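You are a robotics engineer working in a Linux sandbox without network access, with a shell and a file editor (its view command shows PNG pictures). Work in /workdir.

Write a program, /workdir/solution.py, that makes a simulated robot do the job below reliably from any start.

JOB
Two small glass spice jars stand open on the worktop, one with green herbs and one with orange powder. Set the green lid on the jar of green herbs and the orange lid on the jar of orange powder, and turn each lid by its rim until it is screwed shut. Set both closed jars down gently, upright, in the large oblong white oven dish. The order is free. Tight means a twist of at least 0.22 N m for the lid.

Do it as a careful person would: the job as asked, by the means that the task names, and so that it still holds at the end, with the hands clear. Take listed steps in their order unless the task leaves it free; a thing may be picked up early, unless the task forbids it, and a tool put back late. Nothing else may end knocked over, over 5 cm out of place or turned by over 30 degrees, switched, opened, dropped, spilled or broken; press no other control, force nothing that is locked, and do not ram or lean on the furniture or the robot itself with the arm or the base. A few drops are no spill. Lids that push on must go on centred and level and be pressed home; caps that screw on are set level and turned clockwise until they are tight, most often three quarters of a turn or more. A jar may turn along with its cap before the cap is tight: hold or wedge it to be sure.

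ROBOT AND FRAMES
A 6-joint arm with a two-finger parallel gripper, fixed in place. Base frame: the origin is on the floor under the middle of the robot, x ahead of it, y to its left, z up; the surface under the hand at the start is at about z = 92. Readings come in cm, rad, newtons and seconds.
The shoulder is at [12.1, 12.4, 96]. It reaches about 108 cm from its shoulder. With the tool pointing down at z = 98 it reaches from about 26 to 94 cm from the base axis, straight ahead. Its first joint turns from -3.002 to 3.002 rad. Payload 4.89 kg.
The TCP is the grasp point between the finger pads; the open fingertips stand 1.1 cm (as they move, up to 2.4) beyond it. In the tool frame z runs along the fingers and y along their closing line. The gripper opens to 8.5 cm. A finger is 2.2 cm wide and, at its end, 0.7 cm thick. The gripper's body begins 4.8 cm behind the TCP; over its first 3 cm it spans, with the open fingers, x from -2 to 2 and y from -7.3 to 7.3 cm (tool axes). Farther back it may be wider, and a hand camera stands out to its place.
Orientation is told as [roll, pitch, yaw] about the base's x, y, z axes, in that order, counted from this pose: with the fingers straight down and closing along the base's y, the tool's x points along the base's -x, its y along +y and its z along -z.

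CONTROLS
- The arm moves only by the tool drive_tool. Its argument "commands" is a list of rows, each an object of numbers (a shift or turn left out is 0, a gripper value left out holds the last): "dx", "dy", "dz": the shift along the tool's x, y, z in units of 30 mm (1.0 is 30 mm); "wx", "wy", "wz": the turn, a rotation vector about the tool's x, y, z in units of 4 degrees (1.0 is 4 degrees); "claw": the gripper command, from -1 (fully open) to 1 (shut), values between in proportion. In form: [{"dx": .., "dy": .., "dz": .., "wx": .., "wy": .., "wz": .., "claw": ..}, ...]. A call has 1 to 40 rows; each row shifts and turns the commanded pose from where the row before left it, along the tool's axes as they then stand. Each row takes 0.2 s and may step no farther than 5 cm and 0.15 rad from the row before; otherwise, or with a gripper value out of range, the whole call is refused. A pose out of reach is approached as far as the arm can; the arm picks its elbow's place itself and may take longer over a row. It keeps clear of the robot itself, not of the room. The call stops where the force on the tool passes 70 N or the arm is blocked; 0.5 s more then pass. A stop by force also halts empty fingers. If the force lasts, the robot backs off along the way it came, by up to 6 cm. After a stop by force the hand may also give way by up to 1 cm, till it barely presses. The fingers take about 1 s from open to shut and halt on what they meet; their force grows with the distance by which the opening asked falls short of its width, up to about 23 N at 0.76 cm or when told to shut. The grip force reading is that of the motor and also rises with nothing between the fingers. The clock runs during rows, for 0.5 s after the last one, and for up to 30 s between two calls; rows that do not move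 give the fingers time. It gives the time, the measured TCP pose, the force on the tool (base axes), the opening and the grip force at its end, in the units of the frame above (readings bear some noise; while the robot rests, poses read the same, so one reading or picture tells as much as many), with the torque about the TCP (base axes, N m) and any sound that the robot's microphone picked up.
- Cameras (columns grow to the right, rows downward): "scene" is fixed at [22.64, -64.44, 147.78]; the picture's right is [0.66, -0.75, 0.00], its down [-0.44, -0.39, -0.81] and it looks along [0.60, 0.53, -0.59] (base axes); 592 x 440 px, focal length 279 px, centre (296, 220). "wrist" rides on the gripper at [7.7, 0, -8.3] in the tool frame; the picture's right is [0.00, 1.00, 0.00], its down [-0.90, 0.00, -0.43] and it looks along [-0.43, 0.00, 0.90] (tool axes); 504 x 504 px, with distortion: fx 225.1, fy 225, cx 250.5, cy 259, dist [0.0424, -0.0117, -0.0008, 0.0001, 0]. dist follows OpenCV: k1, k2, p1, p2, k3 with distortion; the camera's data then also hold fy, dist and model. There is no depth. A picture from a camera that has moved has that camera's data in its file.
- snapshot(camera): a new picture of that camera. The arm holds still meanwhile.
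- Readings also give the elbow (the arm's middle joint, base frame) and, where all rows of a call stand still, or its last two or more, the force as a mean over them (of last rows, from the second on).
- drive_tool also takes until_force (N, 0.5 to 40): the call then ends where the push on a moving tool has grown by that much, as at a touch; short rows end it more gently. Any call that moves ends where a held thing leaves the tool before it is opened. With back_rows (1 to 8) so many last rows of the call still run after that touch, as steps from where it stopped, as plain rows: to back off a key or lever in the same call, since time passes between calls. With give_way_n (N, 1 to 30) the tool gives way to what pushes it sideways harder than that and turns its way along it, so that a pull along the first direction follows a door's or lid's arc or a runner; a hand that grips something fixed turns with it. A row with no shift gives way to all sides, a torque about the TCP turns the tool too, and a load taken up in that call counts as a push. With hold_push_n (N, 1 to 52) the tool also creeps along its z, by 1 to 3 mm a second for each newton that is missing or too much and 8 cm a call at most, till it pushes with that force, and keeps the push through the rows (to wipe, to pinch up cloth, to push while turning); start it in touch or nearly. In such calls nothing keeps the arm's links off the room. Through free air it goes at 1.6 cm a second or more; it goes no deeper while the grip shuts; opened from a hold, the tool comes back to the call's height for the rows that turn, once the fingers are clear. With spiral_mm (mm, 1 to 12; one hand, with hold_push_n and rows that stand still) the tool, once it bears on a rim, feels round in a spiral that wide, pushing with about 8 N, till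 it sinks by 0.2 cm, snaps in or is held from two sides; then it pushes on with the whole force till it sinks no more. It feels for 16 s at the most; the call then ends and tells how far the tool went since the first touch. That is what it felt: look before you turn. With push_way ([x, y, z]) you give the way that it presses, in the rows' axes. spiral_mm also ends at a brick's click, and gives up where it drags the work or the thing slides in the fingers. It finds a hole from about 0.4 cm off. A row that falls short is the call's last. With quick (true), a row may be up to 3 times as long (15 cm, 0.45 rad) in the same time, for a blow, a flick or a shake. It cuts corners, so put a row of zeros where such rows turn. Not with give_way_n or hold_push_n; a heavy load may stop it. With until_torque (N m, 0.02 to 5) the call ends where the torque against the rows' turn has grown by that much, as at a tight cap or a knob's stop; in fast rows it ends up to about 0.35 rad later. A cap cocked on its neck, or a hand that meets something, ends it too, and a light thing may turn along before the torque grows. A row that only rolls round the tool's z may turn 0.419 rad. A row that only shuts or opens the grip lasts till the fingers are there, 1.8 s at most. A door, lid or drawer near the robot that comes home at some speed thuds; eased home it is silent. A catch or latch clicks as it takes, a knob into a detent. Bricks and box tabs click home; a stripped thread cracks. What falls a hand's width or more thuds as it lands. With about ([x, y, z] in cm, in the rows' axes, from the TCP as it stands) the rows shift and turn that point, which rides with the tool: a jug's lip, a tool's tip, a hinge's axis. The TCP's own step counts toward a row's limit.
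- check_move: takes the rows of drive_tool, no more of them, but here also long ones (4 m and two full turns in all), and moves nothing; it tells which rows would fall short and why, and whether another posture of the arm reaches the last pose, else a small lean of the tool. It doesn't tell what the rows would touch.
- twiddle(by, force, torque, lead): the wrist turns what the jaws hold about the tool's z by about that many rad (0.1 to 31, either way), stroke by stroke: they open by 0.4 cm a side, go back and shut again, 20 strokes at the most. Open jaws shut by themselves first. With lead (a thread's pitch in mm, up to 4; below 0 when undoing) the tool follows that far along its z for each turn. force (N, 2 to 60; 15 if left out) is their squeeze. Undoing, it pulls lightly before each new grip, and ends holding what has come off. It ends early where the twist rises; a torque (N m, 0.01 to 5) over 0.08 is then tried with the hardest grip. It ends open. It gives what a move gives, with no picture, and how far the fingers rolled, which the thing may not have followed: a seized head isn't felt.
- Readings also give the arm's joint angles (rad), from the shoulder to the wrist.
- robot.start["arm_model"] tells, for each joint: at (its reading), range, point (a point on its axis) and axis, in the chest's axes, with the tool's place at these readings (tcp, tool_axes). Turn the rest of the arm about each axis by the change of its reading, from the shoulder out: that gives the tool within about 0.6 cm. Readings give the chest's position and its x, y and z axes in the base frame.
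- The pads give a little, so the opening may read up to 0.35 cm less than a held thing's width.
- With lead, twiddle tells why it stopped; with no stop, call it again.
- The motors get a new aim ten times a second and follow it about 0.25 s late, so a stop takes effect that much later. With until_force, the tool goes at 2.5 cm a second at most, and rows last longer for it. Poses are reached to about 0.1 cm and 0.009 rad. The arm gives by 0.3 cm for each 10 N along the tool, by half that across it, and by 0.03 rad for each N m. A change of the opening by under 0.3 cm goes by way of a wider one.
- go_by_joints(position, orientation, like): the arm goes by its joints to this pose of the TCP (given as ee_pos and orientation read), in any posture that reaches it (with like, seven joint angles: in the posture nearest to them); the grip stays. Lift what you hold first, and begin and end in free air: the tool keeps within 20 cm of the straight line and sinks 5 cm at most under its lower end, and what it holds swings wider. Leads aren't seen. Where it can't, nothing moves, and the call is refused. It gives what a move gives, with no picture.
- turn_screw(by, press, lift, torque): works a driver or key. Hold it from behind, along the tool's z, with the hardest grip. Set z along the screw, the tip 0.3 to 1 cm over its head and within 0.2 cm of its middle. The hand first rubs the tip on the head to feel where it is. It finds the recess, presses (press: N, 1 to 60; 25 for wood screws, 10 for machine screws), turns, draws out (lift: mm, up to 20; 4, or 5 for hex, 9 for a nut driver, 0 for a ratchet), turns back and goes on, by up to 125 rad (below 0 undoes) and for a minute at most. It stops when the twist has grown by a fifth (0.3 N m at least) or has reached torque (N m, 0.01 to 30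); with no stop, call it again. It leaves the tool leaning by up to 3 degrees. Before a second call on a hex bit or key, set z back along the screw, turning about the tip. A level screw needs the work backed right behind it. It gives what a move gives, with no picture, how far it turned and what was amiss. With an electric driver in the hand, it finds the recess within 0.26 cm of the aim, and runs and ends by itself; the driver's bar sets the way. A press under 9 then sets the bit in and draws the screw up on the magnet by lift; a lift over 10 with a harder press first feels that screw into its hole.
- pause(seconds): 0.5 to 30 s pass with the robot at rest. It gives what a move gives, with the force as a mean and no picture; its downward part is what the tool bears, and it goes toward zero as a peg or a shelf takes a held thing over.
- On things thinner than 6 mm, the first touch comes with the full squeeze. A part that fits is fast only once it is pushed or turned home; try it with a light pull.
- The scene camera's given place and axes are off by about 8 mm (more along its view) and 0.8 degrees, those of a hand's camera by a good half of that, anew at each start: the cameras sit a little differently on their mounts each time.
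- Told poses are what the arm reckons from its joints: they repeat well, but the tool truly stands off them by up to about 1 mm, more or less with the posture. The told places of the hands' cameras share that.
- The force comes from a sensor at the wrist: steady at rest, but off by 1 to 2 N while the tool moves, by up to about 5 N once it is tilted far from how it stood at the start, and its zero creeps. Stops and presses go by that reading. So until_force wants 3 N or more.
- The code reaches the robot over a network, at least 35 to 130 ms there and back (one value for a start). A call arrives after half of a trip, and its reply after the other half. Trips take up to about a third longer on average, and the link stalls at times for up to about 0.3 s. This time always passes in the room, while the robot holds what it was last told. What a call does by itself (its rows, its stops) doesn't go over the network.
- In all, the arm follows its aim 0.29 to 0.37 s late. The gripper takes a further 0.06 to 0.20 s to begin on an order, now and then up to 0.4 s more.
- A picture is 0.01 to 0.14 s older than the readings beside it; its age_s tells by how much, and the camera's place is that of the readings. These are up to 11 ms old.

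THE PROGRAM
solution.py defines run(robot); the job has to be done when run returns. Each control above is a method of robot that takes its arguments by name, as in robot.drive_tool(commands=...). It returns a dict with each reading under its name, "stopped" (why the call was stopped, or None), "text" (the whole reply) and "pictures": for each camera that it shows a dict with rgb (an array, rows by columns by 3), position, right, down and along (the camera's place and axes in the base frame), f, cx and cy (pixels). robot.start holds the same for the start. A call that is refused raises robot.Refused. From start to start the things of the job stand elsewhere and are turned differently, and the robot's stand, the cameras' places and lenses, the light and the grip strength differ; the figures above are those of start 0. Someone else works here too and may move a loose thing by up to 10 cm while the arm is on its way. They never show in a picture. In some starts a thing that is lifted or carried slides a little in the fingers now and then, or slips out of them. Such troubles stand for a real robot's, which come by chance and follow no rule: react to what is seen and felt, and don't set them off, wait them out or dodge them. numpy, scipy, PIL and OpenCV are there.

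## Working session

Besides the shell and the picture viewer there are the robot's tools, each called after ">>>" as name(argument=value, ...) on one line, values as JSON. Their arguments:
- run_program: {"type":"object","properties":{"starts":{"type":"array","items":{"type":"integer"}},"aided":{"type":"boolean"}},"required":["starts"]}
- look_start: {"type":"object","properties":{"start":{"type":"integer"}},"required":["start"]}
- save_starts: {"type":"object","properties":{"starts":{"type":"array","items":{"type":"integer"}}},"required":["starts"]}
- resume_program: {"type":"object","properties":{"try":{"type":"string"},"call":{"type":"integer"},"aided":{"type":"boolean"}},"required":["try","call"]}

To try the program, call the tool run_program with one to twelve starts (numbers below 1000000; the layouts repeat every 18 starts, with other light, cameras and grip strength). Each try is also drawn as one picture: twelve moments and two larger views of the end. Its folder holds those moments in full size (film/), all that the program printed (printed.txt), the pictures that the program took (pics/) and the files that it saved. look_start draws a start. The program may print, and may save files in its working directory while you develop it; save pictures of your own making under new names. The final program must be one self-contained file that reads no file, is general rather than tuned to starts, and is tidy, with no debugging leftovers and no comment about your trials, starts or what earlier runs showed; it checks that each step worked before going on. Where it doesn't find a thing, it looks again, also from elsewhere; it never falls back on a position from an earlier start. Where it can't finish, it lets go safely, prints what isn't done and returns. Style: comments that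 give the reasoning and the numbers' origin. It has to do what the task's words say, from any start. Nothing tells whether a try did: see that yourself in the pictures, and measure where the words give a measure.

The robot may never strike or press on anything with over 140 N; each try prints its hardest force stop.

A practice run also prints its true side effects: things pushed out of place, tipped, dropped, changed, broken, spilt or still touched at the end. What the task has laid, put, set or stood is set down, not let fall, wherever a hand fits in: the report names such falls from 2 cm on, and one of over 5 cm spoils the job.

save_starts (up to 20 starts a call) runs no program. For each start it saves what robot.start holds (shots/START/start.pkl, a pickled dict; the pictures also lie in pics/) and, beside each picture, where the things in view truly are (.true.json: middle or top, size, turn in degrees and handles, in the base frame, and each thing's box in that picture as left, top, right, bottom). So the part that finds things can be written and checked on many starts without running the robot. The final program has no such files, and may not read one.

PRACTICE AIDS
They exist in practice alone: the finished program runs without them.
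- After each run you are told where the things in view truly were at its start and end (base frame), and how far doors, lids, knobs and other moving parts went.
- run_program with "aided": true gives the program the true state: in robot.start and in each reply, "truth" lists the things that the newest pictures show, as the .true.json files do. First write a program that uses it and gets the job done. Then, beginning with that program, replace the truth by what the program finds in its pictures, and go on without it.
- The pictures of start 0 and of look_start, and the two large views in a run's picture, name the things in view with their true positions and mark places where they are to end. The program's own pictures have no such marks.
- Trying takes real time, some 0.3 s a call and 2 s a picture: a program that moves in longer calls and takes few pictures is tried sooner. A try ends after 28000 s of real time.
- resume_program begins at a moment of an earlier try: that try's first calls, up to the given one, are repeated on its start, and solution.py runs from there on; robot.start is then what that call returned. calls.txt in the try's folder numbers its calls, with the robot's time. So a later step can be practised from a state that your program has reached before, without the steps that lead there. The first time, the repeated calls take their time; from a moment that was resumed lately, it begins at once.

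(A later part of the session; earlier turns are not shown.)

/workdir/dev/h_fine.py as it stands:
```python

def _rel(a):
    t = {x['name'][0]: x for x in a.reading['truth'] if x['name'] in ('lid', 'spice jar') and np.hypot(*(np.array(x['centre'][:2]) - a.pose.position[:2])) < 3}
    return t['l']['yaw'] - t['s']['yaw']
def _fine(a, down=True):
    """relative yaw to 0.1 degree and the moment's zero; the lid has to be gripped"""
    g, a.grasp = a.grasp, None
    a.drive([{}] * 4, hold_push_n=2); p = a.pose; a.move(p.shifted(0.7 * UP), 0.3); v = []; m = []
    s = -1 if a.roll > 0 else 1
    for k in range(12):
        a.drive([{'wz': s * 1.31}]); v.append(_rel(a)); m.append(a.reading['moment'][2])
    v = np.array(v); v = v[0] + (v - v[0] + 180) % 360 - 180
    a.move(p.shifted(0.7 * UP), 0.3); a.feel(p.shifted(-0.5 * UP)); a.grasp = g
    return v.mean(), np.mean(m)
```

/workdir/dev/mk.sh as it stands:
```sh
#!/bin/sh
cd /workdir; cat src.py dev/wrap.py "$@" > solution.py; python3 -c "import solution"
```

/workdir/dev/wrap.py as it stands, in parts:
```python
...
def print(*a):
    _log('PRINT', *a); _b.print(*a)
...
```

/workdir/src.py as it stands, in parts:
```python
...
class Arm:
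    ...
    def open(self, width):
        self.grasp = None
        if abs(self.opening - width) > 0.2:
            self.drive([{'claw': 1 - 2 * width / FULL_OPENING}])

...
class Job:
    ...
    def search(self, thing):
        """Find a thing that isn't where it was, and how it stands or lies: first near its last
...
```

>>> run_program(starts=[200,201,202,203,204,205,206,207,208,209,210,211])

```text
start 200: the program ran to its end; ended at 943 s after 563 calls; force stops 0; side effects: none; picture: runs/071_start200/film.png
truly, at the start (base frame, cm): spice jar middle [84.5, -17.0, 97.0], turned 89.0 degrees; spice jar middle [56.4, -5.4, 97.0], turned -127.0 degrees; oven dish middle [52.1, -35.4, 95.0], turned -93.0 degrees; lid middle [65.0, 9.9, 92.9], turned -45.0 degrees
truly, at the end (base frame, cm): spice jar middle [49.7, -29.8, 97.6], turned 31.0 degrees; spice jar middle [49.6, -39.8, 97.6], turned 155.0 degrees; oven dish middle [49.8, -34.7, 95.0], turned -90.0 degrees; lid middle [49.6, -39.8, 102.1], turned -115.0 degrees; lid middle [49.7, -29.8, 102.1], turned -108.0 degrees; sweet pepper tuna can lid middle [81.8, -57.1, 100.2], turned -51.0 degrees; ring-pull sweet pepper tuna can middle [81.8, -57.1, 98.4], turned -51.0 degrees
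truly, parts that move: sweet pepper tuna can ring pull turns from 0 (shut) to 95 (open) degrees: -0 at the start, -0 to -0 on the way, -0 at the end; unsalted corn tuna can ring pull turns from 0 (shut) to 95 (open) degrees: -0 at the start, -0 to -0 on the way, -0 at the end; cutlery drawer slides from 0 (shut) to 400 (open) mm: 0 at the start, 0 to 0 on the way, 0 at the end; towel drawer slides from 0 (shut) to 400 (open) mm: 0 at the start, 0 to 0 on the way, 0 at the end
The jar of orange powder is NOT DONE: its lid was not felt to take 0.22 N m.
The jar of green herbs is NOT DONE: its lid was not felt to take 0.22 N m.

start 201: the program ran to its end; ended at 867 s after 495 calls; force stops 0; side effects: none; picture: runs/071_start201/film.png
truly, at the start (base frame, cm): spice jar middle [91.6, -24.3, 97.0], turned -151.0 degrees; spice jar middle [73.1, -18.5, 97.0], turned -172.0 degrees; oven dish middle [52.2, -51.1, 95.0], turned -1.0 degrees
truly, at the end (base frame, cm): spice jar middle [57.1, -52.2, 97.6], turned 130.0 degrees; spice jar middle [47.1, -51.9, 97.6], turned 110.0 degrees; oven dish middle [52.0, -52.0, 95.0], turned 0.0 degrees; lid middle [47.1, -51.9, 102.1], turned -115.0 degrees; lid middle [57.1, -52.2, 102.1], turned -95.0 degrees; sweet pepper tuna can ring pull middle [88.0, -63.9, 100.4], turned to -0.0 degrees (shut 0.0, open 95.0); sweet pepper tuna can lid middle [88.9, -64.2, 100.2], turned -51.0 degrees; ring-pull sweet pepper tuna can middle [88.9, -64.2, 98.4], turned -51.0 degrees
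truly, parts that move: sweet pepper tuna can ring pull turns from 0 (shut) to 95 (open) degrees: -0 at the start, -0 to -0 on the way, -0 at the end; cutlery drawer slides from 0 (shut) to 400 (open) mm: 0 at the start, 0 to 0 on the way, 0 at the end; towel drawer slides from 0 (shut) to 400 (open) mm: 0 at the start, 0 to 0 on the way, 0 at the end
Trying again: the jar of green herbs slipped out of the fingers.
The jar of orange powder is done.
The jar of green herbs is done.

start 202: the program ran to its end; ended at 363 s after 224 calls; force stops 0; side effects: none; picture: runs/071_start202/film.png
truly, at the start (base frame, cm): spice jar middle [70.4, -18.4, 97.0], turned -140.0 degrees; spice jar middle [68.2, -5.1, 97.0], turned -79.0 degrees; oven dish middle [55.4, -29.9, 95.0], turned -33.0 degrees; lid middle [65.0, 9.9, 92.9], turned -45.0 degrees
truly, at the end (base frame, cm): spice jar middle [59.3, -32.7, 97.6], turned -2.0 degrees; spice jar middle [51.0, -27.2, 97.6], turned 59.0 degrees; oven dish middle [55.4, -29.9, 95.0], turned -33.0 degrees; lid middle [59.3, -32.7, 102.1], turned 59.0 degrees; lid middle [51.0, -27.2, 102.1], turned 104.0 degrees; sweet pepper tuna can ring pull middle [81.0, -56.8, 100.4], turned to -0.0 degrees (shut 0.0, open 95.0); sweet pepper tuna can lid middle [81.8, -57.1, 100.2], turned -51.0 degrees; ring-pull sweet pepper tuna can middle [81.8, -57.1, 98.4], turned -51.0 degrees; measuring jug middle [94.9, -29.6, 98.3], turned -51.0 degrees
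truly, parts that move: sweet pepper tuna can ring pull turns from 0 (shut) to 95 (open) degrees: -0 at the start, -0 to -0 on the way, -0 at the end; unsalted corn tuna can ring pull turns from 0 (shut) to 95 (open) degrees: -0 at the start, -0 to -0 on the way, -0 at the end
The jar of orange powder is done.
The jar of green herbs is done.

start 203: the program ran to its end; ended at 380 s after 231 calls; force stops 0; side effects: none; picture: runs/071_start203/film.png
truly, at the start (base frame, cm): spice jar middle [78.8, -10.1, 97.0], turned -63.0 degrees; spice jar middle [71.1, -3.9, 97.0], turned 119.0 degrees; oven dish middle [50.7, -21.4, 95.0], turned -165.0 degrees
truly, at the end (base frame, cm): spice jar middle [55.9, -20.0, 97.6], turned 90.0 degrees; spice jar middle [46.6, -22.8, 97.6], turned -113.0 degrees; oven dish middle [50.7, -21.4, 95.0], turned -165.0 degrees; lid middle [46.6, -22.8, 102.1], turned 86.0 degrees; lid middle [55.9, -20.0, 102.1], turned 79.0 degrees
truly, parts that move: sweet pepper tuna can ring pull turns from 0 (shut) to 95 (open) degrees: -0 at the start, -0 to -0 on the way, -0 at the end
The jar of orange powder is done.
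The jar of green herbs is done.

start 204: the program ran to its end; ended at 401 s after 240 calls; force stops 0; side effects: none; picture: runs/071_start204/film.png
truly, at the start (base frame, cm): spice jar middle [82.6, -22.7, 97.0], turned -158.0 degrees; spice jar middle [80.5, -6.8, 97.0], turned 136.0 degrees; oven dish middle [43.0, -38.6, 95.0], turned -59.0 degrees; lid middle [72.1, 9.9, 92.9], turned -45.0 degrees
truly, at the end (base frame, cm): spice jar middle [45.6, -43.0, 97.6], turned -17.0 degrees; spice jar middle [40.4, -34.4, 97.6], turned -89.0 degrees; oven dish middle [43.0, -38.6, 95.0], turned -59.0 degrees; lid middle [40.4, -34.4, 102.1], turned 102.0 degrees; lid middle [45.6, -43.0, 102.1], turned -134.0 degrees
truly, parts that move: sweet pepper tuna can ring pull turns from 0 (shut) to 95 (open) degrees: -0 at the start, -0 to -0 on the way, -0 at the end; cutlery drawer slides from 0 (shut) to 400 (open) mm: 0 at the start, 0 to 0 on the way, 0 at the end; towel drawer slides from 0 (shut) to 400 (open) mm: 0 at the start, 0 to 0 on the way, 0 at the end; unsalted corn tuna can ring pull turns from 0 (shut) to 95 (open) degrees: -0 at the start, -0 to -0 on the way, -0 at the end
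The jar of orange powder is done.
The jar of green herbs is done.

start 205: the program ran to its end; ended at 417 s after 244 calls; force stops 0; side effects: none; picture: runs/071_start205/film.png
truly, at the start (base frame, cm): spice jar middle [86.8, -22.0, 97.0], turned 44.0 degrees; spice jar middle [77.6, -4.8, 97.0], turned 47.0 degrees; oven dish middle [55.9, -43.1, 95.0], turned -160.0 degrees
truly, at the end (base frame, cm): spice jar middle [60.6, -41.5, 97.6], turned 158.0 degrees; spice jar middle [51.3, -44.7, 97.6], turned -167.0 degrees; oven dish middle [55.9, -43.1, 95.0], turned -160.0 degrees; lid middle [51.3, -44.7, 102.1], turned 117.0 degrees; lid middle [60.6, -41.5, 102.1], turned 15.0 degrees; sweet pepper tuna can ring pull middle [84.5, -60.3, 100.4], turned to -0.0 degrees (shut 0.0, open 95.0); sweet pepper tuna can lid middle [85.4, -60.6, 100.2], turned -51.0 degrees; ring-pull sweet pepper tuna can middle [85.4, -60.6, 98.4], turned -51.0 degrees; ring-pull hot pepper tuna can middle [85.4, -60.7, 94.1], turned -47.0 degrees
truly, parts that move: sweet pepper tuna can ring pull turns from 0 (shut) to 95 (open) degrees: -0 at the start, -0 to -0 on the way, -0 at the end; unsalted corn tuna can ring pull turns from 0 (shut) to 95 (open) degrees: -0 at the start, -0 to -0 on the way, -0 at the end
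The jar of orange powder is done.
The jar of green herbs is done.

start 206: the program ran to its end; ended at 804 s after 492 calls; force stops 0; side effects: none; picture: runs/071_start206/film.png
truly, at the start (base frame, cm): spice jar middle [70.4, -32.2, 97.0], turned 159.0 degrees; spice jar middle [73.5, -17.7, 97.0], turned -117.0 degrees; oven dish middle [38.3, -35.5, 95.0], turned 125.0 degrees; lid middle [68.6, -0.7, 92.9], turned -45.0 degrees
truly, at the end (base frame, cm): spice jar middle [40.7, -39.7, 97.6], turned 94.0 degrees; spice jar middle [34.7, -31.6, 97.6], turned 148.0 degrees; oven dish middle [37.7, -35.7, 95.0], turned 126.0 degrees; lid middle [40.7, -39.7, 102.1], turned 29.0 degrees; lid middle [34.7, -31.6, 102.1], turned -127.0 degrees
truly, parts that move: sweet pepper tuna can ring pull turns from 0 (shut) to 95 (open) degrees: -0 at the start, -0 to -0 on the way, -0 at the end
Trying again: the jar of orange powder has slid in the fingers.
The jar of orange powder is done.
The jar of green herbs is done.

start 207: the program ran to its end; ended at 848 s after 506 calls; force stops 0; side effects: none; picture: runs/071_start207/film.png
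truly, at the start (base frame, cm): spice jar middle [64.4, -18.4, 97.0], turned 125.0 degrees; spice jar middle [58.8, -6.6, 97.0], turned 175.0 degrees; oven dish middle [41.4, -30.2, 95.0], turned 99.0 degrees; lid middle [65.1, 2.9, 92.9], turned -45.0 degrees; lid middle [81.3, -13.4, 92.9], turned -45.0 degrees
truly, at the end (base frame, cm): spice jar middle [38.8, -24.9, 97.6], turned 79.0 degrees; spice jar middle [40.6, -34.7, 97.6], turned 96.0 degrees; oven dish middle [39.7, -30.0, 95.0], turned 101.0 degrees; lid middle [38.8, -24.9, 102.1], turned -54.0 degrees; lid middle [40.6, -34.7, 102.1], turned -108.0 degrees
truly, parts that move: sweet pepper tuna can ring pull turns from 0 (shut) to 95 (open) degrees: -0 at the start, -0 to -0 on the way, -0 at the end
The jar of orange powder is NOT DONE: its lid was not felt to take 0.22 N m.
The jar of green herbs is done.

start 208: the program ran to its end; ended at 420 s after 248 calls; force stops 0; side effects: none; picture: runs/071_start208/film.png
truly, at the start (base frame, cm): spice jar middle [74.5, -21.9, 97.0], turned 89.0 degrees; spice jar middle [69.2, -16.2, 97.0], turned 75.0 degrees; oven dish middle [40.2, -41.3, 95.0], turned -152.0 degrees
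truly, at the end (base frame, cm): spice jar middle [44.6, -38.9, 97.6], turned -118.0 degrees; spice jar middle [35.8, -43.7, 97.6], turned -138.0 degrees; oven dish middle [40.2, -41.3, 95.0], turned -152.0 degrees; lid middle [35.8, -43.7, 102.1], turned 109.0 degrees; lid middle [44.6, -38.9, 102.1], turned 76.0 degrees
truly, parts that move: sweet pepper tuna can ring pull turns from 0 (shut) to 95 (open) degrees: -0 at the start, -0 to -0 on the way, -0 at the end
The jar of orange powder is done.
The jar of green herbs is done.

start 209: the program ran to its end; ended at 386 s after 225 calls; force stops 0; side effects: none; picture: runs/071_start209/film.png
truly, at the start (base frame, cm): spice jar middle [84.4, -18.1, 97.0], turned -26.0 degrees; spice jar middle [59.4, -9.6, 97.0], turned 29.0 degrees; oven dish middle [67.2, -44.4, 95.0], turned -167.0 degrees; lid middle [68.6, 6.4, 92.9], turned -45.0 degrees; lid middle [84.9, -9.9, 92.9], turned -45.0 degrees
truly, at the end (base frame, cm): spice jar middle [71.9, -43.3, 97.6], turned 96.0 degrees; spice jar middle [62.2, -45.5, 97.6], turned 164.0 degrees; oven dish middle [67.2, -44.4, 95.0], turned -167.0 degrees; lid middle [71.9, -43.3, 102.1], turned 72.0 degrees; lid middle [62.2, -45.5, 102.1], turned 96.0 degrees; sweet pepper tuna can ring pull middle [84.5, -60.3, 100.4], turned to -0.0 degrees (shut 0.0, open 95.0); sweet pepper tuna can lid middle [85.4, -60.6, 100.2], turned -51.0 degrees; ring-pull sweet pepper tuna can middle [85.4, -60.6, 98.4], turned -51.0 degrees; ring-pull hot pepper tuna can middle [85.4, -60.7, 94.1], turned -47.0 degrees; measuring jug middle [98.4, -33.2, 98.3], turned -51.0 degrees; ring-pull unsalted corn tuna can middle [91.8, -64.8, 94.1],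 turned -49.0 degrees; grey bowl middle [101.3, -54.6, 94.8], turned -45.0 degrees
truly, parts that move: sweet pepper tuna can ring pull turns from 0 (shut) to 95 (open) degrees: -0 at the start, -0 to -0 on the way, -0 at the end; unsalted corn tuna can ring pull turns from 0 (shut) to 95 (open) degrees: -0 at the start, -0 to -0 on the way, -0 at the end
The jar of orange powder is done.
The jar of green herbs is done.

start 210: the program ran to its end; ended at 975 s after 599 calls; force stops 0; side effects: none; picture: runs/071_start210/film.png
truly, at the start (base frame, cm): spice jar middle [79.6, -16.7, 97.0], turned -41.0 degrees; spice jar middle [65.3, -9.9, 97.0], turned 177.0 degrees; oven dish middle [63.9, -49.1, 95.0], turned 109.0 degrees
truly, at the end (base frame, cm): spice jar middle [60.7, -44.7, 97.6], turned -58.0 degrees; spice jar middle [65.6, -56.7, 97.6], turned -175.0 degrees; oven dish middle [62.8, -49.2, 95.0], turned 112.0 degrees; lid middle [60.7, -44.7, 102.1], turned -34.0 degrees; lid middle [65.6, -56.7, 102.1], turned -19.0 degrees; sweet pepper tuna can ring pull middle [91.6, -60.3, 100.4], turned to -0.0 degrees (shut 0.0, open 95.0); sweet pepper tuna can lid middle [92.4, -60.6, 100.2], turned -51.0 degrees; ring-pull sweet pepper tuna can middle [92.4, -60.6, 98.4], turned -51.0 degrees; ring-pull hot pepper tuna can middle [92.5, -60.7, 94.1], turned -47.0 degrees
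truly, parts that move: sweet pepper tuna can ring pull turns from 0 (shut) to 95 (open) degrees: -0 at the start, -0 to -0 on the way, -0 at the end
The jar of orange powder is done.
The jar of green herbs is done.

start 211: the program ran to its end; ended at 761 s after 461 calls; force stops 0; side effects: none; picture: runs/071_start211/film.png
truly, at the start (base frame, cm): spice jar middle [84.6, -34.0, 97.0], turned 24.0 degrees; spice jar middle [76.6, -16.3, 97.0], turned 33.0 degrees; oven dish middle [53.2, -54.7, 95.0], turned -95.0 degrees
truly, at the end (base frame, cm): spice jar middle [52.5, -49.4, 97.6], turned -119.0 degrees; spice jar middle [51.9, -59.3, 97.6], turned -92.0 degrees; oven dish middle [52.3, -54.4, 95.0], turned -94.0 degrees; lid middle [52.5, -49.4, 102.1], turned -151.0 degrees; lid middle [51.9, -59.3, 102.1], turned -165.0 degrees; sweet pepper tuna can ring pull middle [84.5, -67.4, 100.4], turned to -0.0 degrees (shut 0.0, open 95.0); sweet pepper tuna can lid middle [85.3, -67.8, 100.2], turned -51.0 degrees; ring-pull sweet pepper tuna can middle [85.3, -67.8, 98.4], turned -51.0 degrees; ring-pull hot pepper tuna can middle [85.4, -67.8, 94.1], turned -47.0 degrees
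truly, parts that move: sweet pepper tuna can ring pull turns from 0 (shut) to 95 (open) degrees: -0 at the start, -0 to -0 on the way, -0 at the end; unsalted corn tuna can ring pull turns from 0 (shut) to 95 (open) degrees: -0 at the start, -0 to -0 on the way, -0 at the end
The jar of orange powder is done.
The jar of green herbs is done.
```

```bash
cd /workdir; sh dev/mk.sh; cat dev/strokes.py; cat dev/exp.py | head -60
```

```text
import re,sys
ref=float(sys.argv[2]) if len(sys.argv)>2 else 120
on=False
for l in open(sys.argv[1]):
    if 'PRINT' in l or '> brace' in l or '> grip_lid' in l: print(l.strip()[:40])
    m=re.search(r'#(\d+) (\d+) hold_pu=(\S+) (until_t=\S+ )?t \S+ (\S+) (\S+) (\S+) o .* F (\S+) (\S+) (\S+) M (\S+) (\S+) (\S+) op .* s (\S+) (\S+) \S+ (\S+) (\d+) l \S+ \S+ \S+ (\S+)',l)
    if m and float(m[3])>10 and m[2]!='4':
        print(f"  #{m[1]} n{m[2]} P{m[3]} z{m[7]} F {m[8]} {m[9]} {m[10]} Mz {m[13]} jar {m[14]} {m[15]} ang {(ref-float(m[18])+float(m[16]))%360:.0f}", 'STOP' if 'STOP' in l else '')
"""python3 dev/exp.py job.pkl file-with-def-exp(job) -> solution.py running only that experiment"""
import sys, base64, zlib, subprocess
blob = base64.b64encode(zlib.compress(open(sys.argv[1], 'rb').read())).decode()
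open('dev/h_res.py', 'w').write(f'''
def _run(robot):
    import base64, zlib
    job = _restore(robot, _pk.loads(zlib.decompress(base64.b64decode("{blob}"))))
    Job.tighten = _tg
    exp(job, job.arm, *job.jars)
''')
subprocess.run(['sh', 'dev/mk.sh', 'dev/h_fine.py', 'dev/h_res.py'] + sys.argv[2:])
```

>>> run_program(starts=[200,207,210], aided=true)

```text
start 200: the program ran to its end; ended at 976 s after 596 calls; force stops 0; side effects: none; picture: runs/072_start200/film.png
truly, at the start (base frame, cm): spice jar middle [84.5, -17.0, 97.0], turned 89.0 degrees; spice jar middle [56.4, -5.4, 97.0], turned -127.0 degrees; oven dish middle [52.1, -35.4, 95.0], turned -93.0 degrees; lid middle [65.0, 9.9, 92.9], turned -45.0 degrees
truly, at the end (base frame, cm): spice jar middle [50.1, -29.8, 97.6], turned 77.0 degrees; spice jar middle [50.0, -39.9, 97.6], turned -177.0 degrees; oven dish middle [50.1, -34.8, 95.0], turned -91.0 degrees; lid middle [50.0, -39.9, 102.1], turned -85.0 degrees; lid middle [50.1, -29.8, 102.1], turned -63.0 degrees; sweet pepper tuna can lid middle [81.8, -57.1, 100.2], turned -51.0 degrees; ring-pull sweet pepper tuna can middle [81.8, -57.1, 98.4], turned -51.0 degrees
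truly, parts that move: sweet pepper tuna can ring pull turns from 0 (shut) to 95 (open) degrees: -0 at the start, -0 to -0 on the way, -0 at the end; unsalted corn tuna can ring pull turns from 0 (shut) to 95 (open) degrees: -0 at the start, -0 to -0 on the way, -0 at the end; cutlery drawer slides from 0 (shut) to 400 (open) mm: 0 at the start, 0 to 0 on the way, 0 at the end; towel drawer slides from 0 (shut) to 400 (open) mm: 0 at the start, 0 to 0 on the way, 0 at the end
[o 256 False G22]
[o 260 True G22]
[g 261 False G22]
[g 262 True G22]
The jar of orange powder is done.
The jar of green herbs is done.

start 207: the program ran to its end; ended at 802 s after 482 calls; force stops 0; side effects: none; picture: runs/072_start207/film.png
truly, at the start (base frame, cm): spice jar middle [64.4, -18.4, 97.0], turned 125.0 degrees; spice jar middle [58.8, -6.6, 97.0], turned 175.0 degrees; oven dish middle [41.4, -30.2, 95.0], turned 99.0 degrees; lid middle [65.1, 2.9, 92.9], turned -45.0 degrees; lid middle [81.3, -13.4, 92.9], turned -45.0 degrees
truly, at the end (base frame, cm): spice jar middle [38.8, -24.9, 97.6], turned 169.0 degrees; spice jar middle [40.5, -34.8, 97.6], turned 171.0 degrees; oven dish middle [39.6, -30.0, 95.0], turned 101.0 degrees; lid middle [38.8, -24.9, 102.1], turned 35.0 degrees; lid middle [40.5, -34.8, 102.1], turned -34.0 degrees
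truly, parts that move: sweet pepper tuna can ring pull turns from 0 (shut) to 95 (open) degrees: -0 at the start, -0 to -0 on the way, -0 at the end
[o 256 False G24]
[o 258 True G22]
[g 258 False G24]
[g 259 True G24]
The jar of orange powder is done.
The jar of green herbs is done.

start 210: the program ran to its end; ended at 1272 s after 764 calls; force stops 0; side effects: none; picture: runs/072_start210/film.png
truly, at the start (base frame, cm): spice jar middle [79.6, -16.7, 97.0], turned -41.0 degrees; spice jar middle [65.3, -9.9, 97.0], turned 177.0 degrees; oven dish middle [63.9, -49.1, 95.0], turned 109.0 degrees
truly, at the end (base frame, cm): spice jar middle [60.8, -44.6, 97.6], turned -48.0 degrees; spice jar middle [67.6, -51.3, 97.6], turned 170.0 degrees; oven dish middle [63.0, -49.2, 95.0], turned 113.0 degrees; lid middle [60.8, -44.6, 102.1], turned 62.0 degrees; lid middle [67.6, -51.3, 102.1], turned -31.0 degrees; sweet pepper tuna can ring pull middle [91.6, -60.3, 100.4], turned to -0.0 degrees (shut 0.0, open 95.0); sweet pepper tuna can lid middle [92.4, -60.6, 100.2], turned -51.0 degrees; ring-pull sweet pepper tuna can middle [92.4, -60.6, 98.4], turned -51.0 degrees; ring-pull hot pepper tuna can middle [92.5, -60.7, 94.1], turned -47.0 degrees
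truly, parts that move: sweet pepper tuna can ring pull turns from 0 (shut) to 95 (open) degrees: -0 at the start, -0 to -0 on the way, -0 at the end
[o 259 True G27]
[o 260 True G25]
Trying again: the jar of orange powder has slid in the fingers.
[g 260 True G27]
[g 262 True G27]
Trying again: the jar of orange powder has slid in the fingers.
Trying again: the jar of orange powder slipped out of the fingers.
The jar of orange powder is done.
The jar of green herbs is done.
```

```bash
cd /workdir && python3 - <<'E'
import re
for f in ['runs/072_start200/log.txt','runs/072_start207/log.txt']:
    print('==',f); ref=None
    for l in open(f):
        if 'PRINT [' in l or '> brace' in l: print(l.strip()[:40])
        if '> grip_lid' in l: print('  regrip')
        m=re.search(r'#(\d+) (\d+) hold_pu=(\S+) (until_t=\S+ )?t \S+ (\S+) (\S+) (\S+) o .* F (\S+) (\S+) (\S+) M (\S+) (\S+) (\S+) op (\S+) (\S+) j6 (\S+).* s (\S+) (\S+) \S+ (\S+) (\d+) l \S+ \S+ \S+ (\S+)',l)
        if m and float(m[3])>10 and m[2]!='4':
            print(f"  #{m[1]} n{m[2]} P{float(m[3]):.0f} {m[4] or ''}z{m[7]} F {m[8]} {m[9]} {m[10]} Mz {m[13]} jaryaw {m[19]} rel {(-float(m[21])+float(m[19]))%360:.0f}", 'STOP' if 'STOP' in l else '')
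E
```

```text
== runs/072_start200/log.txt
  regrip
  #67 n22 P20 until_t=0.12 z103.08 F 0.1 -0.1 0.1 Mz -0.02 jaryaw -170.0 rel 258 STOP
  regrip
  #72 n2 P23 z103.01 F 0.2 -0.3 21.5 Mz 0.17 jaryaw 151.0 rel 264 
  #74 n2 P28 z102.64 F -0.1 -0.3 21.1 Mz 0.14 jaryaw 107.0 rel 265 
  regrip
  #82 n2 P28 z102.66 F -0.8 -1.3 22.1 Mz 0.15 jaryaw 68.0 rel 265 
  regrip
  #90 n2 P31 z102.59 F -0.8 0.3 24.5 Mz 0.16 jaryaw 23.0 rel 265 
  regrip
  #98 n2 P32 z102.41 F 0.3 0.3 22.4 Mz 0.15 jaryaw -20.0 rel 265 
  regrip
  #106 n10 P29 until_t=0.26 z101.85 F -0.9 0.1 26.0 Mz 0.11 jaryaw -67.0 rel 266 
  regrip
  #112 n10 P29 until_t=0.26 z101.99 F -0.1 0.3 21.8 Mz 0.14 jaryaw -117.0 rel 266 
  regrip
  #118 n10 P29 until_t=0.26 z101.91 F -1.3 0.0 26.0 Mz 0.16 jaryaw -169.0 rel 265 
PRINT [o 256 False G22]
> brace <jar of orange powder [57.2 -5.9
  regrip
  #163 n2 P28 z103.04 F 3.4 -1.5 25.4 Mz 0.2 jaryaw 125.0 rel 266 
  #165 n2 P31 z102.64 F 3.0 -2.6 24.9 Mz 0.14 jaryaw 80.0 rel 267 
  regrip
  #173 n8 P29 z101.85 F 1.6 -1.0 24.6 Mz 0.16 jaryaw 1.0 rel 267 
  regrip
  #179 n2 P31 z102.48 F 2.7 -2.7 23.8 Mz 0.14 jaryaw -43.0 rel 267 
  regrip
  #187 n2 P28 z102.59 F 4.1 -2.8 22.4 Mz 0.21 jaryaw -84.0 rel 267 
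  regrip
  #195 n2 P31 z102.68 F 4.5 -2.5 23.8 Mz 0.22 jaryaw -125.0 rel 267 
  regrip
  #203 n8 P29 z101.97 F 0.3 -0.8 25.1 Mz 0.11 jaryaw 155.0 rel 267 
  regrip
  #209 n2 P32 z101.93 F 3.5 -2.6 20.1 Mz 0.13 jaryaw 113.0 rel 267 
  regrip
  #215 n2 P28 z102.68 F 1.9 -0.4 20.7 Mz 0.16 jaryaw 75.0 rel 268 
  regrip
  #223 n2 P30 z102.73 F 2.6 -2.4 24.2 Mz 0.22 jaryaw 31.0 rel 268 
  regrip
  #231 n8 P30 z101.61 F -1.0 -0.9 27.6 Mz 0.14 jaryaw -48.0 rel 269 
  regrip
  #237 n2 P32 z102.3 F 3.2 -2.9 22.5 Mz 0.19 jaryaw -90.0 rel 269 
  regrip
  #243 n10 P30 until_t=0.26 z101.52 F 0.8 -0.4 1.9 Mz -0.03 jaryaw -114.0 rel 269 STOP
  regrip
  #248 n10 P28 until_t=0.26 z102.34 F 0.9 -0.9 26.3 Mz 0.13 jaryaw -165.0 rel 269 
  regrip
  #256 n10 P30 until_t=0.26 z102.56 F 0.5 -1.0 0.8 Mz -0.02 jaryaw -179.0 rel 269 STOP
PRINT [o 260 True G22]
  regrip
  #358 n22 P20 until_t=0.12 z103.11 F 0.8 -0.8 2.2 Mz -0.03 jaryaw 58.0 rel 127 STOP
  regrip
  #363 n2 P23 z102.99 F -0.4 0.1 22.3 Mz 0.14 jaryaw 19.0 rel 133 
  #365 n2 P27 z102.69 F 2.0 -1.4 22.5 Mz 0.15 jaryaw -25.0 rel 134 
  regrip
  #373 n2 P28 z102.35 F -0.7 -0.1 20.6 Mz 0.13 jaryaw -65.0 rel 134 
  regrip
  #381 n2 P31 z102.54 F -1.1 0.0 22.8 Mz 0.18 jaryaw -105.0 rel 137 
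  regrip
  #389 n2 P32 z101.98 F -0.6 -1.5 18.6 Mz 0.11 jaryaw -139.0 rel 138 
  regrip
  #395 n10 P30 until_t=0.25 z101.58 F -1.1 0.2 28.1 Mz 0.12 jaryaw 173.0 rel 138 
  regrip
  #401 n10 P28 until_t=0.23 z101.47 F -1.5 -0.8 27.7 Mz 0.17 jaryaw 127.0 rel 138 
  regrip
  #407 n10 P30 until_t=0.24 z101.64 F -0.6 -1.1 29.0 Mz 0.15 jaryaw 79.0 rel 138 
PRINT [g 261 False G22]
> brace <jar of green herbs [ 84.71 -17.
  regrip
  #452 n2 P28 z102.81 F 2.3 -2.4 23.0 Mz 0.19 jaryaw 40.0 rel 138 
  #454 n2 P31 z102.13 F 4.9 -2.4 25.7 Mz 0.17 jaryaw 0.0 rel 138 
  regrip
  #460 n8 P29 z101.76 F 0.1 -1.3 23.2 Mz 0.1 jaryaw -80.0 rel 139 
  regrip
  #466 n2 P31 z102.49 F 4.5 -3.2 22.8 Mz 0.17 jaryaw -123.0 rel 138 
  regrip
  #474 n2 P28 z102.55 F 4.3 -2.3 20.0 Mz 0.07 jaryaw -161.0 rel 139 
  regrip
  #482 n2 P30 z102.67 F 4.2 -2.0 25.6 Mz 0.23 jaryaw 157.0 rel 139 
  regrip
  #490 n8 P29 z101.62 F 0.2 -1.1 24.0 Mz 0.12 jaryaw 74.0 rel 139 
  regrip
  #496 n2 P32 z102.73 F 2.2 -0.5 26.7 Mz 0.21 jaryaw 29.0 rel 139 
  regrip
  #504 n2 P28 z102.39 F 1.4 -1.5 20.2 Mz 0.11 jaryaw -14.0 rel 139 
  regrip
  #512 n2 P30 z102.67 F 1.5 -0.2 24.1 Mz 0.17 jaryaw -53.0 rel 138 
  regrip
  #520 n8 P29 z101.84 F 2.0 -0.3 24.3 Mz 0.1 jaryaw -134.0 rel 139 
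  regrip
  #526 n2 P32 z102.61 F 3.7 -2.2 27.2 Mz 0.21 jaryaw -178.0 rel 140 
  regrip
  #534 n10 P30 until_t=0.23 z101.57 F 0.6 -0.5 1.3 Mz -0.03 jaryaw 163.0 rel 139 STOP
  regrip
  #539 n10 P29 until_t=0.26 z101.63 F 2.2 -0.7 24.5 Mz 0.13 jaryaw 121.0 rel 139 
  regrip
  #545 n10 P30 until_t=0.25 z102.6 F 0.5 -0.4 0.7 Mz -0.03 jaryaw 105.0 rel 139 STOP
PRINT [g 262 True G22]
== runs/072_start207/log.txt
  regrip
  #68 n22 P20 until_t=0.12 z103.06 F -0.1 0.1 1.6 Mz 0.0 jaryaw 166.0 rel 196 STOP
  #70 n2 P26 z102.92 F -1.9 -0.7 22.7 Mz 0.1 jaryaw 125.0 rel 200 
  regrip
  #76 n2 P30 z102.92 F 0.4 -0.6 26.0 Mz 0.22 jaryaw 85.0 rel 201 
  #78 n2 P32 z102.38 F 0.6 -0.1 25.9 Mz 0.2 jaryaw 41.0 rel 202 
  regrip
  #86 n2 P33 z102.14 F -0.8 -0.3 23.9 Mz 0.18 jaryaw 0.0 rel 202 
  regrip
  #92 n2 P35 z102.46 F -1.4 -0.2 27.4 Mz 0.2 jaryaw -42.0 rel 202 
  regrip
  #100 n10 P32 until_t=0.22 z101.48 F 0.1 0.6 1.9 Mz -0.01 jaryaw -61.0 rel 202 STOP
  regrip
  #105 n10 P32 until_t=0.26 z101.69 F -0.2 -0.6 1.4 Mz 0.0 jaryaw -85.0 rel 202 STOP
  regrip
  #110 n10 P32 until_t=0.26 z101.72 F -0.4 -0.5 1.7 Mz 0.0 jaryaw -102.0 rel 203 STOP
PRINT [o 256 False G24]
> brace <jar of orange powder [59.9  -6.
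  regrip
  #154 n2 P30 z102.81 F 1.9 -1.5 23.9 Mz 0.22 jaryaw -175.0 rel 202 
  #156 n2 P33 z102.13 F 3.5 -2.6 27.2 Mz 0.24 jaryaw 143.0 rel 203 
  regrip
  #162 n8 P32 z101.56 F 1.2 0.8 26.8 Mz 0.19 jaryaw 68.0 rel 205 
  regrip
  #168 n2 P34 z101.84 F 0.9 -0.2 20.1 Mz 0.16 jaryaw 27.0 rel 204 
  regrip
  #174 n2 P31 z102.64 F 2.5 -0.3 24.9 Mz 0.24 jaryaw -13.0 rel 205 
  regrip
  #182 n2 P33 z102.42 F 1.2 0.0 26.0 Mz 0.2 jaryaw -58.0 rel 205 
  regrip
  #190 n8 P31 z101.86 F 2.7 -1.0 23.6 Mz 0.2 jaryaw -138.0 rel 205 
  regrip
  #196 n2 P34 z101.82 F 1.0 -1.6 19.9 Mz 0.15 jaryaw -171.0 rel 206 
  regrip
  #202 n10 P32 until_t=0.26 z102.47 F 0.8 -0.6 -0.3 Mz -0.01 jaryaw 171.0 rel 205 STOP
PRINT [o 258 True G22]
  regrip
  #293 n22 P20 until_t=0.12 z103.18 F 0.6 0.0 0.4 Mz 0.0 jaryaw 122.0 rel 126 STOP
  #295 n2 P26 z102.99 F 0.7 0.0 24.2 Mz 0.19 jaryaw 81.0 rel 130 
  regrip
  #301 n2 P29 z102.64 F -1.0 -0.5 19.5 Mz 0.16 jaryaw 41.0 rel 131 
  regrip
  #309 n2 P30 z102.47 F -0.5 0.0 23.3 Mz 0.21 jaryaw 5.0 rel 132 
  regrip
  #317 n2 P33 z102.26 F -0.2 0.5 26.2 Mz 0.22 jaryaw -39.0 rel 132 
  regrip
  #323 n2 P35 z102.14 F -0.4 0.2 25.2 Mz 0.19 jaryaw -78.0 rel 133 
  regrip
  #329 n10 P31 until_t=0.26 z101.35 F 0.4 0.1 26.9 Mz 0.19 jaryaw -122.0 rel 132 
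  regrip
  #335 n10 P31 until_t=0.20 z101.64 F -0.4 0.0 1.5 Mz 0.01 jaryaw -143.0 rel 133 STOP
  regrip
  #340 n10 P31 until_t=0.24 z101.45 F -0.5 -0.1 1.3 Mz 0.02 jaryaw -177.0 rel 133 STOP
PRINT [g 258 False G24]
> brace <jar of green herbs [ 65.04 -18.
  regrip
  #384 n2 P31 z102.84 F 4.7 -1.8 23.3 Mz 0.26 jaryaw 142.0 rel 133 
  #386 n2 P33 z102.14 F 3.2 -1.4 24.8 Mz 0.23 jaryaw 100.0 rel 133 
  regrip
  #392 n8 P32 z101.72 F 1.8 0.1 31.6 Mz 0.23 jaryaw 20.0 rel 133 
  regrip
  #398 n2 P35 z101.76 F 3.2 -0.4 22.0 Mz 0.21 jaryaw -19.0 rel 133 
  regrip
  #404 n2 P30 z102.75 F 1.3 -1.3 26.8 Mz 0.18 jaryaw -59.0 rel 133 
  regrip
  #412 n2 P33 z102.43 F 0.4 1.9 25.8 Mz 0.21 jaryaw -102.0 rel 134 
  regrip
  #420 n8 P32 z101.72 F 1.2 -0.6 31.0 Mz 0.19 jaryaw 176.0 rel 134 
  regrip
  #426 n2 P34 z101.82 F 2.3 -0.8 20.0 Mz 0.09 jaryaw 139.0 rel 134 
  regrip
  #432 n10 P32 until_t=0.24 z102.41 F 0.9 0.3 -0.8 Mz 0.01 jaryaw 132.0 rel 134 STOP
PRINT [g 259 True G24]
```

```bash
cd /workdir && cat dev/h_fine.py; ls -la dev/*.py | awk '{print $6,$7,$8,$9}' | sort -k3 | tail -50; ls; cat notes* 2>/dev/null | head
```

```text
def _rel(a):
    t = {x['name'][0]: x for x in a.reading['truth'] if x['name'] in ('lid', 'spice jar') and np.hypot(*(np.array(x['centre'][:2]) - a.pose.position[:2])) < 3}
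    return t['l']['yaw'] - t['s']['yaw']
def _fine(a, down=True):
    """relative yaw to 0.1 degree and the moment's zero; the lid has to be gripped"""
    g, a.grasp = a.grasp, None
    a.drive([{}] * 4, hold_push_n=2); p = a.pose; a.move(p.shifted(0.7 * UP), 0.3); v = []; m = []
    s = -1 if a.roll > 0 else 1
    for k in range(12):
        a.drive([{'wz': s * 1.31}]); v.append(_rel(a)); m.append(a.reading['moment'][2])
    v = np.array(v); v = v[0] + (v - v[0] + 180) % 360 - 180
    a.move(p.shifted(0.7 * UP), 0.3); a.feel(p.shifted(-0.5 * UP)); a.grasp = g
    return v.mean(), np.mean(m)
Dec 24 04:02 dev/seat2.py
Dec 24 04:03 dev/seat3.py
Dec 24 04:04 dev/h_move.py
Dec 24 04:04 dev/moved2.py
Dec 24 04:22 dev/src_v5.py
Dec 24 05:43 dev/cross.py
Dec 24 05:44 dev/h_dish.py
Dec 24 06:01 dev/src_v6.py
Dec 23 15:36 dev/mont.py
Dec 23 15:44 dev/t1.py
Dec 23 15:55 dev/base.py
Dec 23 16:00 dev/lg.py
Dec 23 16:28 dev/pk2m.py
Dec 23 16:32 dev/v1.py
Dec 23 17:13 dev/v2.py
Dec 23 17:16 dev/data.py
Dec 23 17:16 dev/v3.py
Dec 23 17:18 dev/v4.py
Dec 23 17:18 dev/v5.py
Dec 23 17:19 dev/v6.py
Dec 23 17:19 dev/v7.py
Dec 23 17:20 dev/v0.py
Dec 23 17:20 dev/v8.py
Dec 23 17:35 dev/t2.py
Dec 23 17:59 dev/ov.py
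Dec 23 18:01 dev/t3.py
Dec 23 18:02 dev/t4.py
Dec 23 18:25 dev/x1.py
Dec 23 18:35 dev/x2.py
Dec 23 18:37 dev/x3.py
Dec 23 18:40 dev/x4.py
Dec 23 18:46 dev/x5.py
Dec 23 18:52 dev/x6.py
Dec 23 19:00 dev/x7.py
Dec 23 19:06 dev/x8.py
Dec 23 19:13 dev/x9.py
Dec 23 19:27 dev/x10.py
Dec 23 19:32 dev/p.py
Dec 23 19:36 dev/src_v1.py
Dec 23 20:03 dev/t5.py
Dec 23 20:03 dev/x11.py
Dec 23 20:59 dev/h_weigh.py
Dec 23 21:08 dev/src_v2.py
Dec 23 21:21 dev/res.py
Dec 23 21:35 dev/h_drop.py
Dec 23 22:07 dev/slides.py
Dec 23 22:09 dev/clut.py
Dec 23 22:09 dev/moved.py
Dec 23 22:11 dev/clut2.py
Dec 23 23:40 dev/h_slide.py
dev
pics
runs
shots
solution.py
src.py
start0
```

```bash
cd /workdir && grep -l -E "twiddle|turn_screw" dev/*.py runs/*/solution.py | head -20; for f in dev/x[1-9].py dev/x1[01].py dev/e[123]*.py dev/t[1-5].py; do echo "--- $f: $(wc -l < $f)"; done | tr '\n' ' '; grep -h -n "twiddle" dev/*.py | head; grep -h -i -A3 "twiddle" runs/*/printed.txt | head -30
```

```text
--- dev/x1.py: 15 --- dev/x2.py: 21 --- dev/x3.py: 11 --- dev/x4.py: 5 --- dev/x5.py: 21 --- dev/x6.py: 12 --- dev/x7.py: 11 --- dev/x8.py: 9 --- dev/x9.py: 11 --- dev/x10.py: 11 --- dev/x11.py: 10 --- dev/e1.py: 11 --- dev/e2.py: 17 --- dev/e3.py: 16 --- dev/e3h.py: 7 --- dev/t1.py: 19 --- dev/t2.py: 27 --- dev/t3.py: 25 --- dev/t4.py: 17 --- dev/t5.py: 11 
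```

```bash
cd /workdir && for f in dev/x[4-9].py dev/x1[01].py; do echo "--- $f"; grep -v "^import\|^from" $f | cut -c1-170 | head -22; done | head -150; ls -lat dev | head -30 | awk '{print $9}' | tr '\n' ' '
```

```text
--- dev/x4.py

def _run(robot):
    a, d = _base(robot, 2.0, 103.2)
    a.drive([{}] * 4, hold_push_n=26)
    for k in range(5): _stroke(a, 26, 8, 6, 0.02 * d)
--- dev/x5.py

def _fine(a):
    a.drive([{}] * 4, hold_push_n=2); a.move(a.pose.shifted(1.0 * UP)); v = []
    s = -1 if a.roll > 0 else 1
    for k in range(12):
        a.drive([{'wz': s * 1.31}]); v.append(_rel(a)[0])
    _b.print('FINE', np.mean(v).round(2), 'Mz0', a.reading['moment'][2])
def _base(robot, z=103.2, touch=True):
    a = Arm(robot); p = np.array([75.12, -2.38, z]); y0 = yaw_for_roll(p, -2.6)
    a.move(Pose(p + 4 * UP, a.pose.yaw)); a.move(Pose(p + 4 * UP, y0)); a.move(Pose(p, y0), 1); a.grip(1.95)
    d = unit(_D.world([0, 1], 0) - _D.centre)
    if not touch: return a, d
    a.move(a.pose.shifted(UP))
    spot = _D.world([0, -14.5], z + 1); y = yaw_for_roll(spot, -2.7)
    a.move(Pose(spot, y)); a.move(Pose(at_height(spot, z + .3), y), 1); a.feel(a.pose.shifted(3 * d))
    a.feel(a.pose.shifted(-1 * UP)); _b.print(_rel(a)); return a, d
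def _run(robot):
    a, d = _base(robot, touch=TOUCHD)
    a.drive([{}] * 4, hold_push_n=P_)
    for k in range(N_): _stroke(a, P_, DEG_, ROWS_, CREEP_ * d)
    _fine(a)
--- dev/x6.py

def _regrip(a, z, back=True):
    a.drive([{}] * 4, hold_push_n=2); a.open(5.5)
    p = [t for t in a.reading['truth'] if t['name']=='lid' and np.hypot(*(np.array(t['centre'][:2]) - a.pose.position[:2])) < 3][0]['centre']
    p = at_height(np.array(p), z); a.move(Pose(p, yaw_for_roll(p, -2.0))); a.grip(1.95)
def _run(robot):
    a, d = _base(robot, touch=False)
    for P, deg, rows in PLAN:
        a.drive([{}] * 4, hold_push_n=P); _b.print('pushed', P, a.reading['ft_force'][2], a.reading['ee_pos'][2], end=' ')
        _stroke(a, P, deg, rows, 0 * d, f'{deg}x{rows}')
        _regrip(a, 103.2)
    _fine(a)
--- dev/x7.py

def _run(robot):
    a, d = _base(robot, touch=False)
    for P, deg, ut in PLAN:
        _regrip(a, 103.2)
        a.drive([{}] * 4, hold_push_n=28)
        a.drive([{'wz': -2.5}] * 4, hold_push_n=28); u = _rel(a)
        a.drive([{}] * 4, hold_push_n=P)
        t = a.reading['time']; j = a.roll
        a.drive([{'wz': deg / 4}] * int(115 / deg), hold_push_n=P, **({'until_torque': ut} if ut else {}))
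        _b.print(P, deg, ut, 'from', u[0], 'to', _rel(a), 'Mz', a.reading['moment'][2], 'dt', round(a.reading['time'] - t, 1), 'turn', round(np.degrees(a.roll - j)), 'z',
--- dev/x8.py

def _run(robot):
    a = Arm(robot); p = a.pose
    a.move(Pose(at_height(p.position, 103.4), p.yaw + 0.2)); a.grip(1.95)
    a.drive([{}] * 4, hold_push_n=P1); j = a.roll
    a.drive([{'wz': 3.5}] * N1, hold_push_n=P1, until_torque=0.1); _b.print(_rel(a), a.reading['stopped'], np.degrees(a.roll - j), a.reading['ft_force'], a.reading['ee_po
    a.drive([{}] * 4, hold_push_n=P_)
    _stroke(a, P_, DEG_, ROWS_, 0 * UP); _b.print(a.roll)
    _fine(a)
--- dev/x9.py

def _rel(a):
    t = {x['name'][0]: x for x in a.reading['truth'] if x['name'] in ('lid', 'spice jar') and np.hypot(*(np.array(x['centre'][:2]) - a.pose.position[:2])) < 4}
    return (int((REF - (t['l']['yaw'] - t['s']['yaw'])) % 360), t['s']['tilt']) if len(t) == 2 else None
def _run(robot):
    a = Arm(robot); a.drive([{}]); _b.print(_rel(a))
    for P, deg, rows in PLAN:
        _regrip(a, 103.2)
        a.drive([{}] * 4, hold_push_n=P); _b.print('pushed', P, a.reading['ft_force'][2], a.reading['ee_pos'][2], end=' ')
        _stroke(a, P, deg, rows, 0 * UP, f'{deg}x{rows}')
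    _fine(a)
--- dev/x10.py

def _run(robot):
    a = Arm(robot); a.drive([{}]); _b.print(_rel(a))
    for P, deg, rows in PLAN:
        _regrip(a, 103.2)
        a.drive([{}] * 4, hold_push_n=P)
        _stroke(a, P, deg, rows, 0 * UP, f'{P} {deg}x{rows}')
    _regrip(a, 103.2); a.drive([{}] * 4, hold_push_n=48); out = []
    for k in range(14):
        a.drive([{'wz': 0.45}], hold_push_n=48); out.append(f"{_rel(a)[0]}:{a.reading['moment'][2]}")
    _b.print(*out)
--- dev/x11.py

def _run(robot):
    a = Arm(robot); p = a.pose
    def w(tag):
        f = []
        for _ in range(3):
            a.drive([{}] * 3); f.append(a.reading['ft_force'][2])
        _b.print(tag, f, a.reading['ee_pos'][2], [(t['name'][0], t['centre'][2]) for t in a.reading['truth'] if t['name'] in ('lid', 'spice jar') and np.hypot(*(np.array(
    w('seated'); a.move(p.shifted(0.4 * UP), 0.2); w('lifted'); _b.print(a.reading['text'][:900])
    a.feel(p.shifted(-0.5 * UP)); w('down'); a.open(5.5); w('open'); a.grip(1.95); w('grip'); a.move(p.shifted(0.4 * UP), 0.2); w('lifted')
 src_v6.py . h_dish.py cross.py src_v5.py h_move.py moved2.py .. seat3.py seat2.py h_res.py e3.py wrap.py src_v4.py stick2.py e3h.py stick.py o.png src_v3.py strokes.py e2.py e1.py exp.py h_cal.py h_fine.py seatstat.py h_slide.py bw clut2.py 
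```

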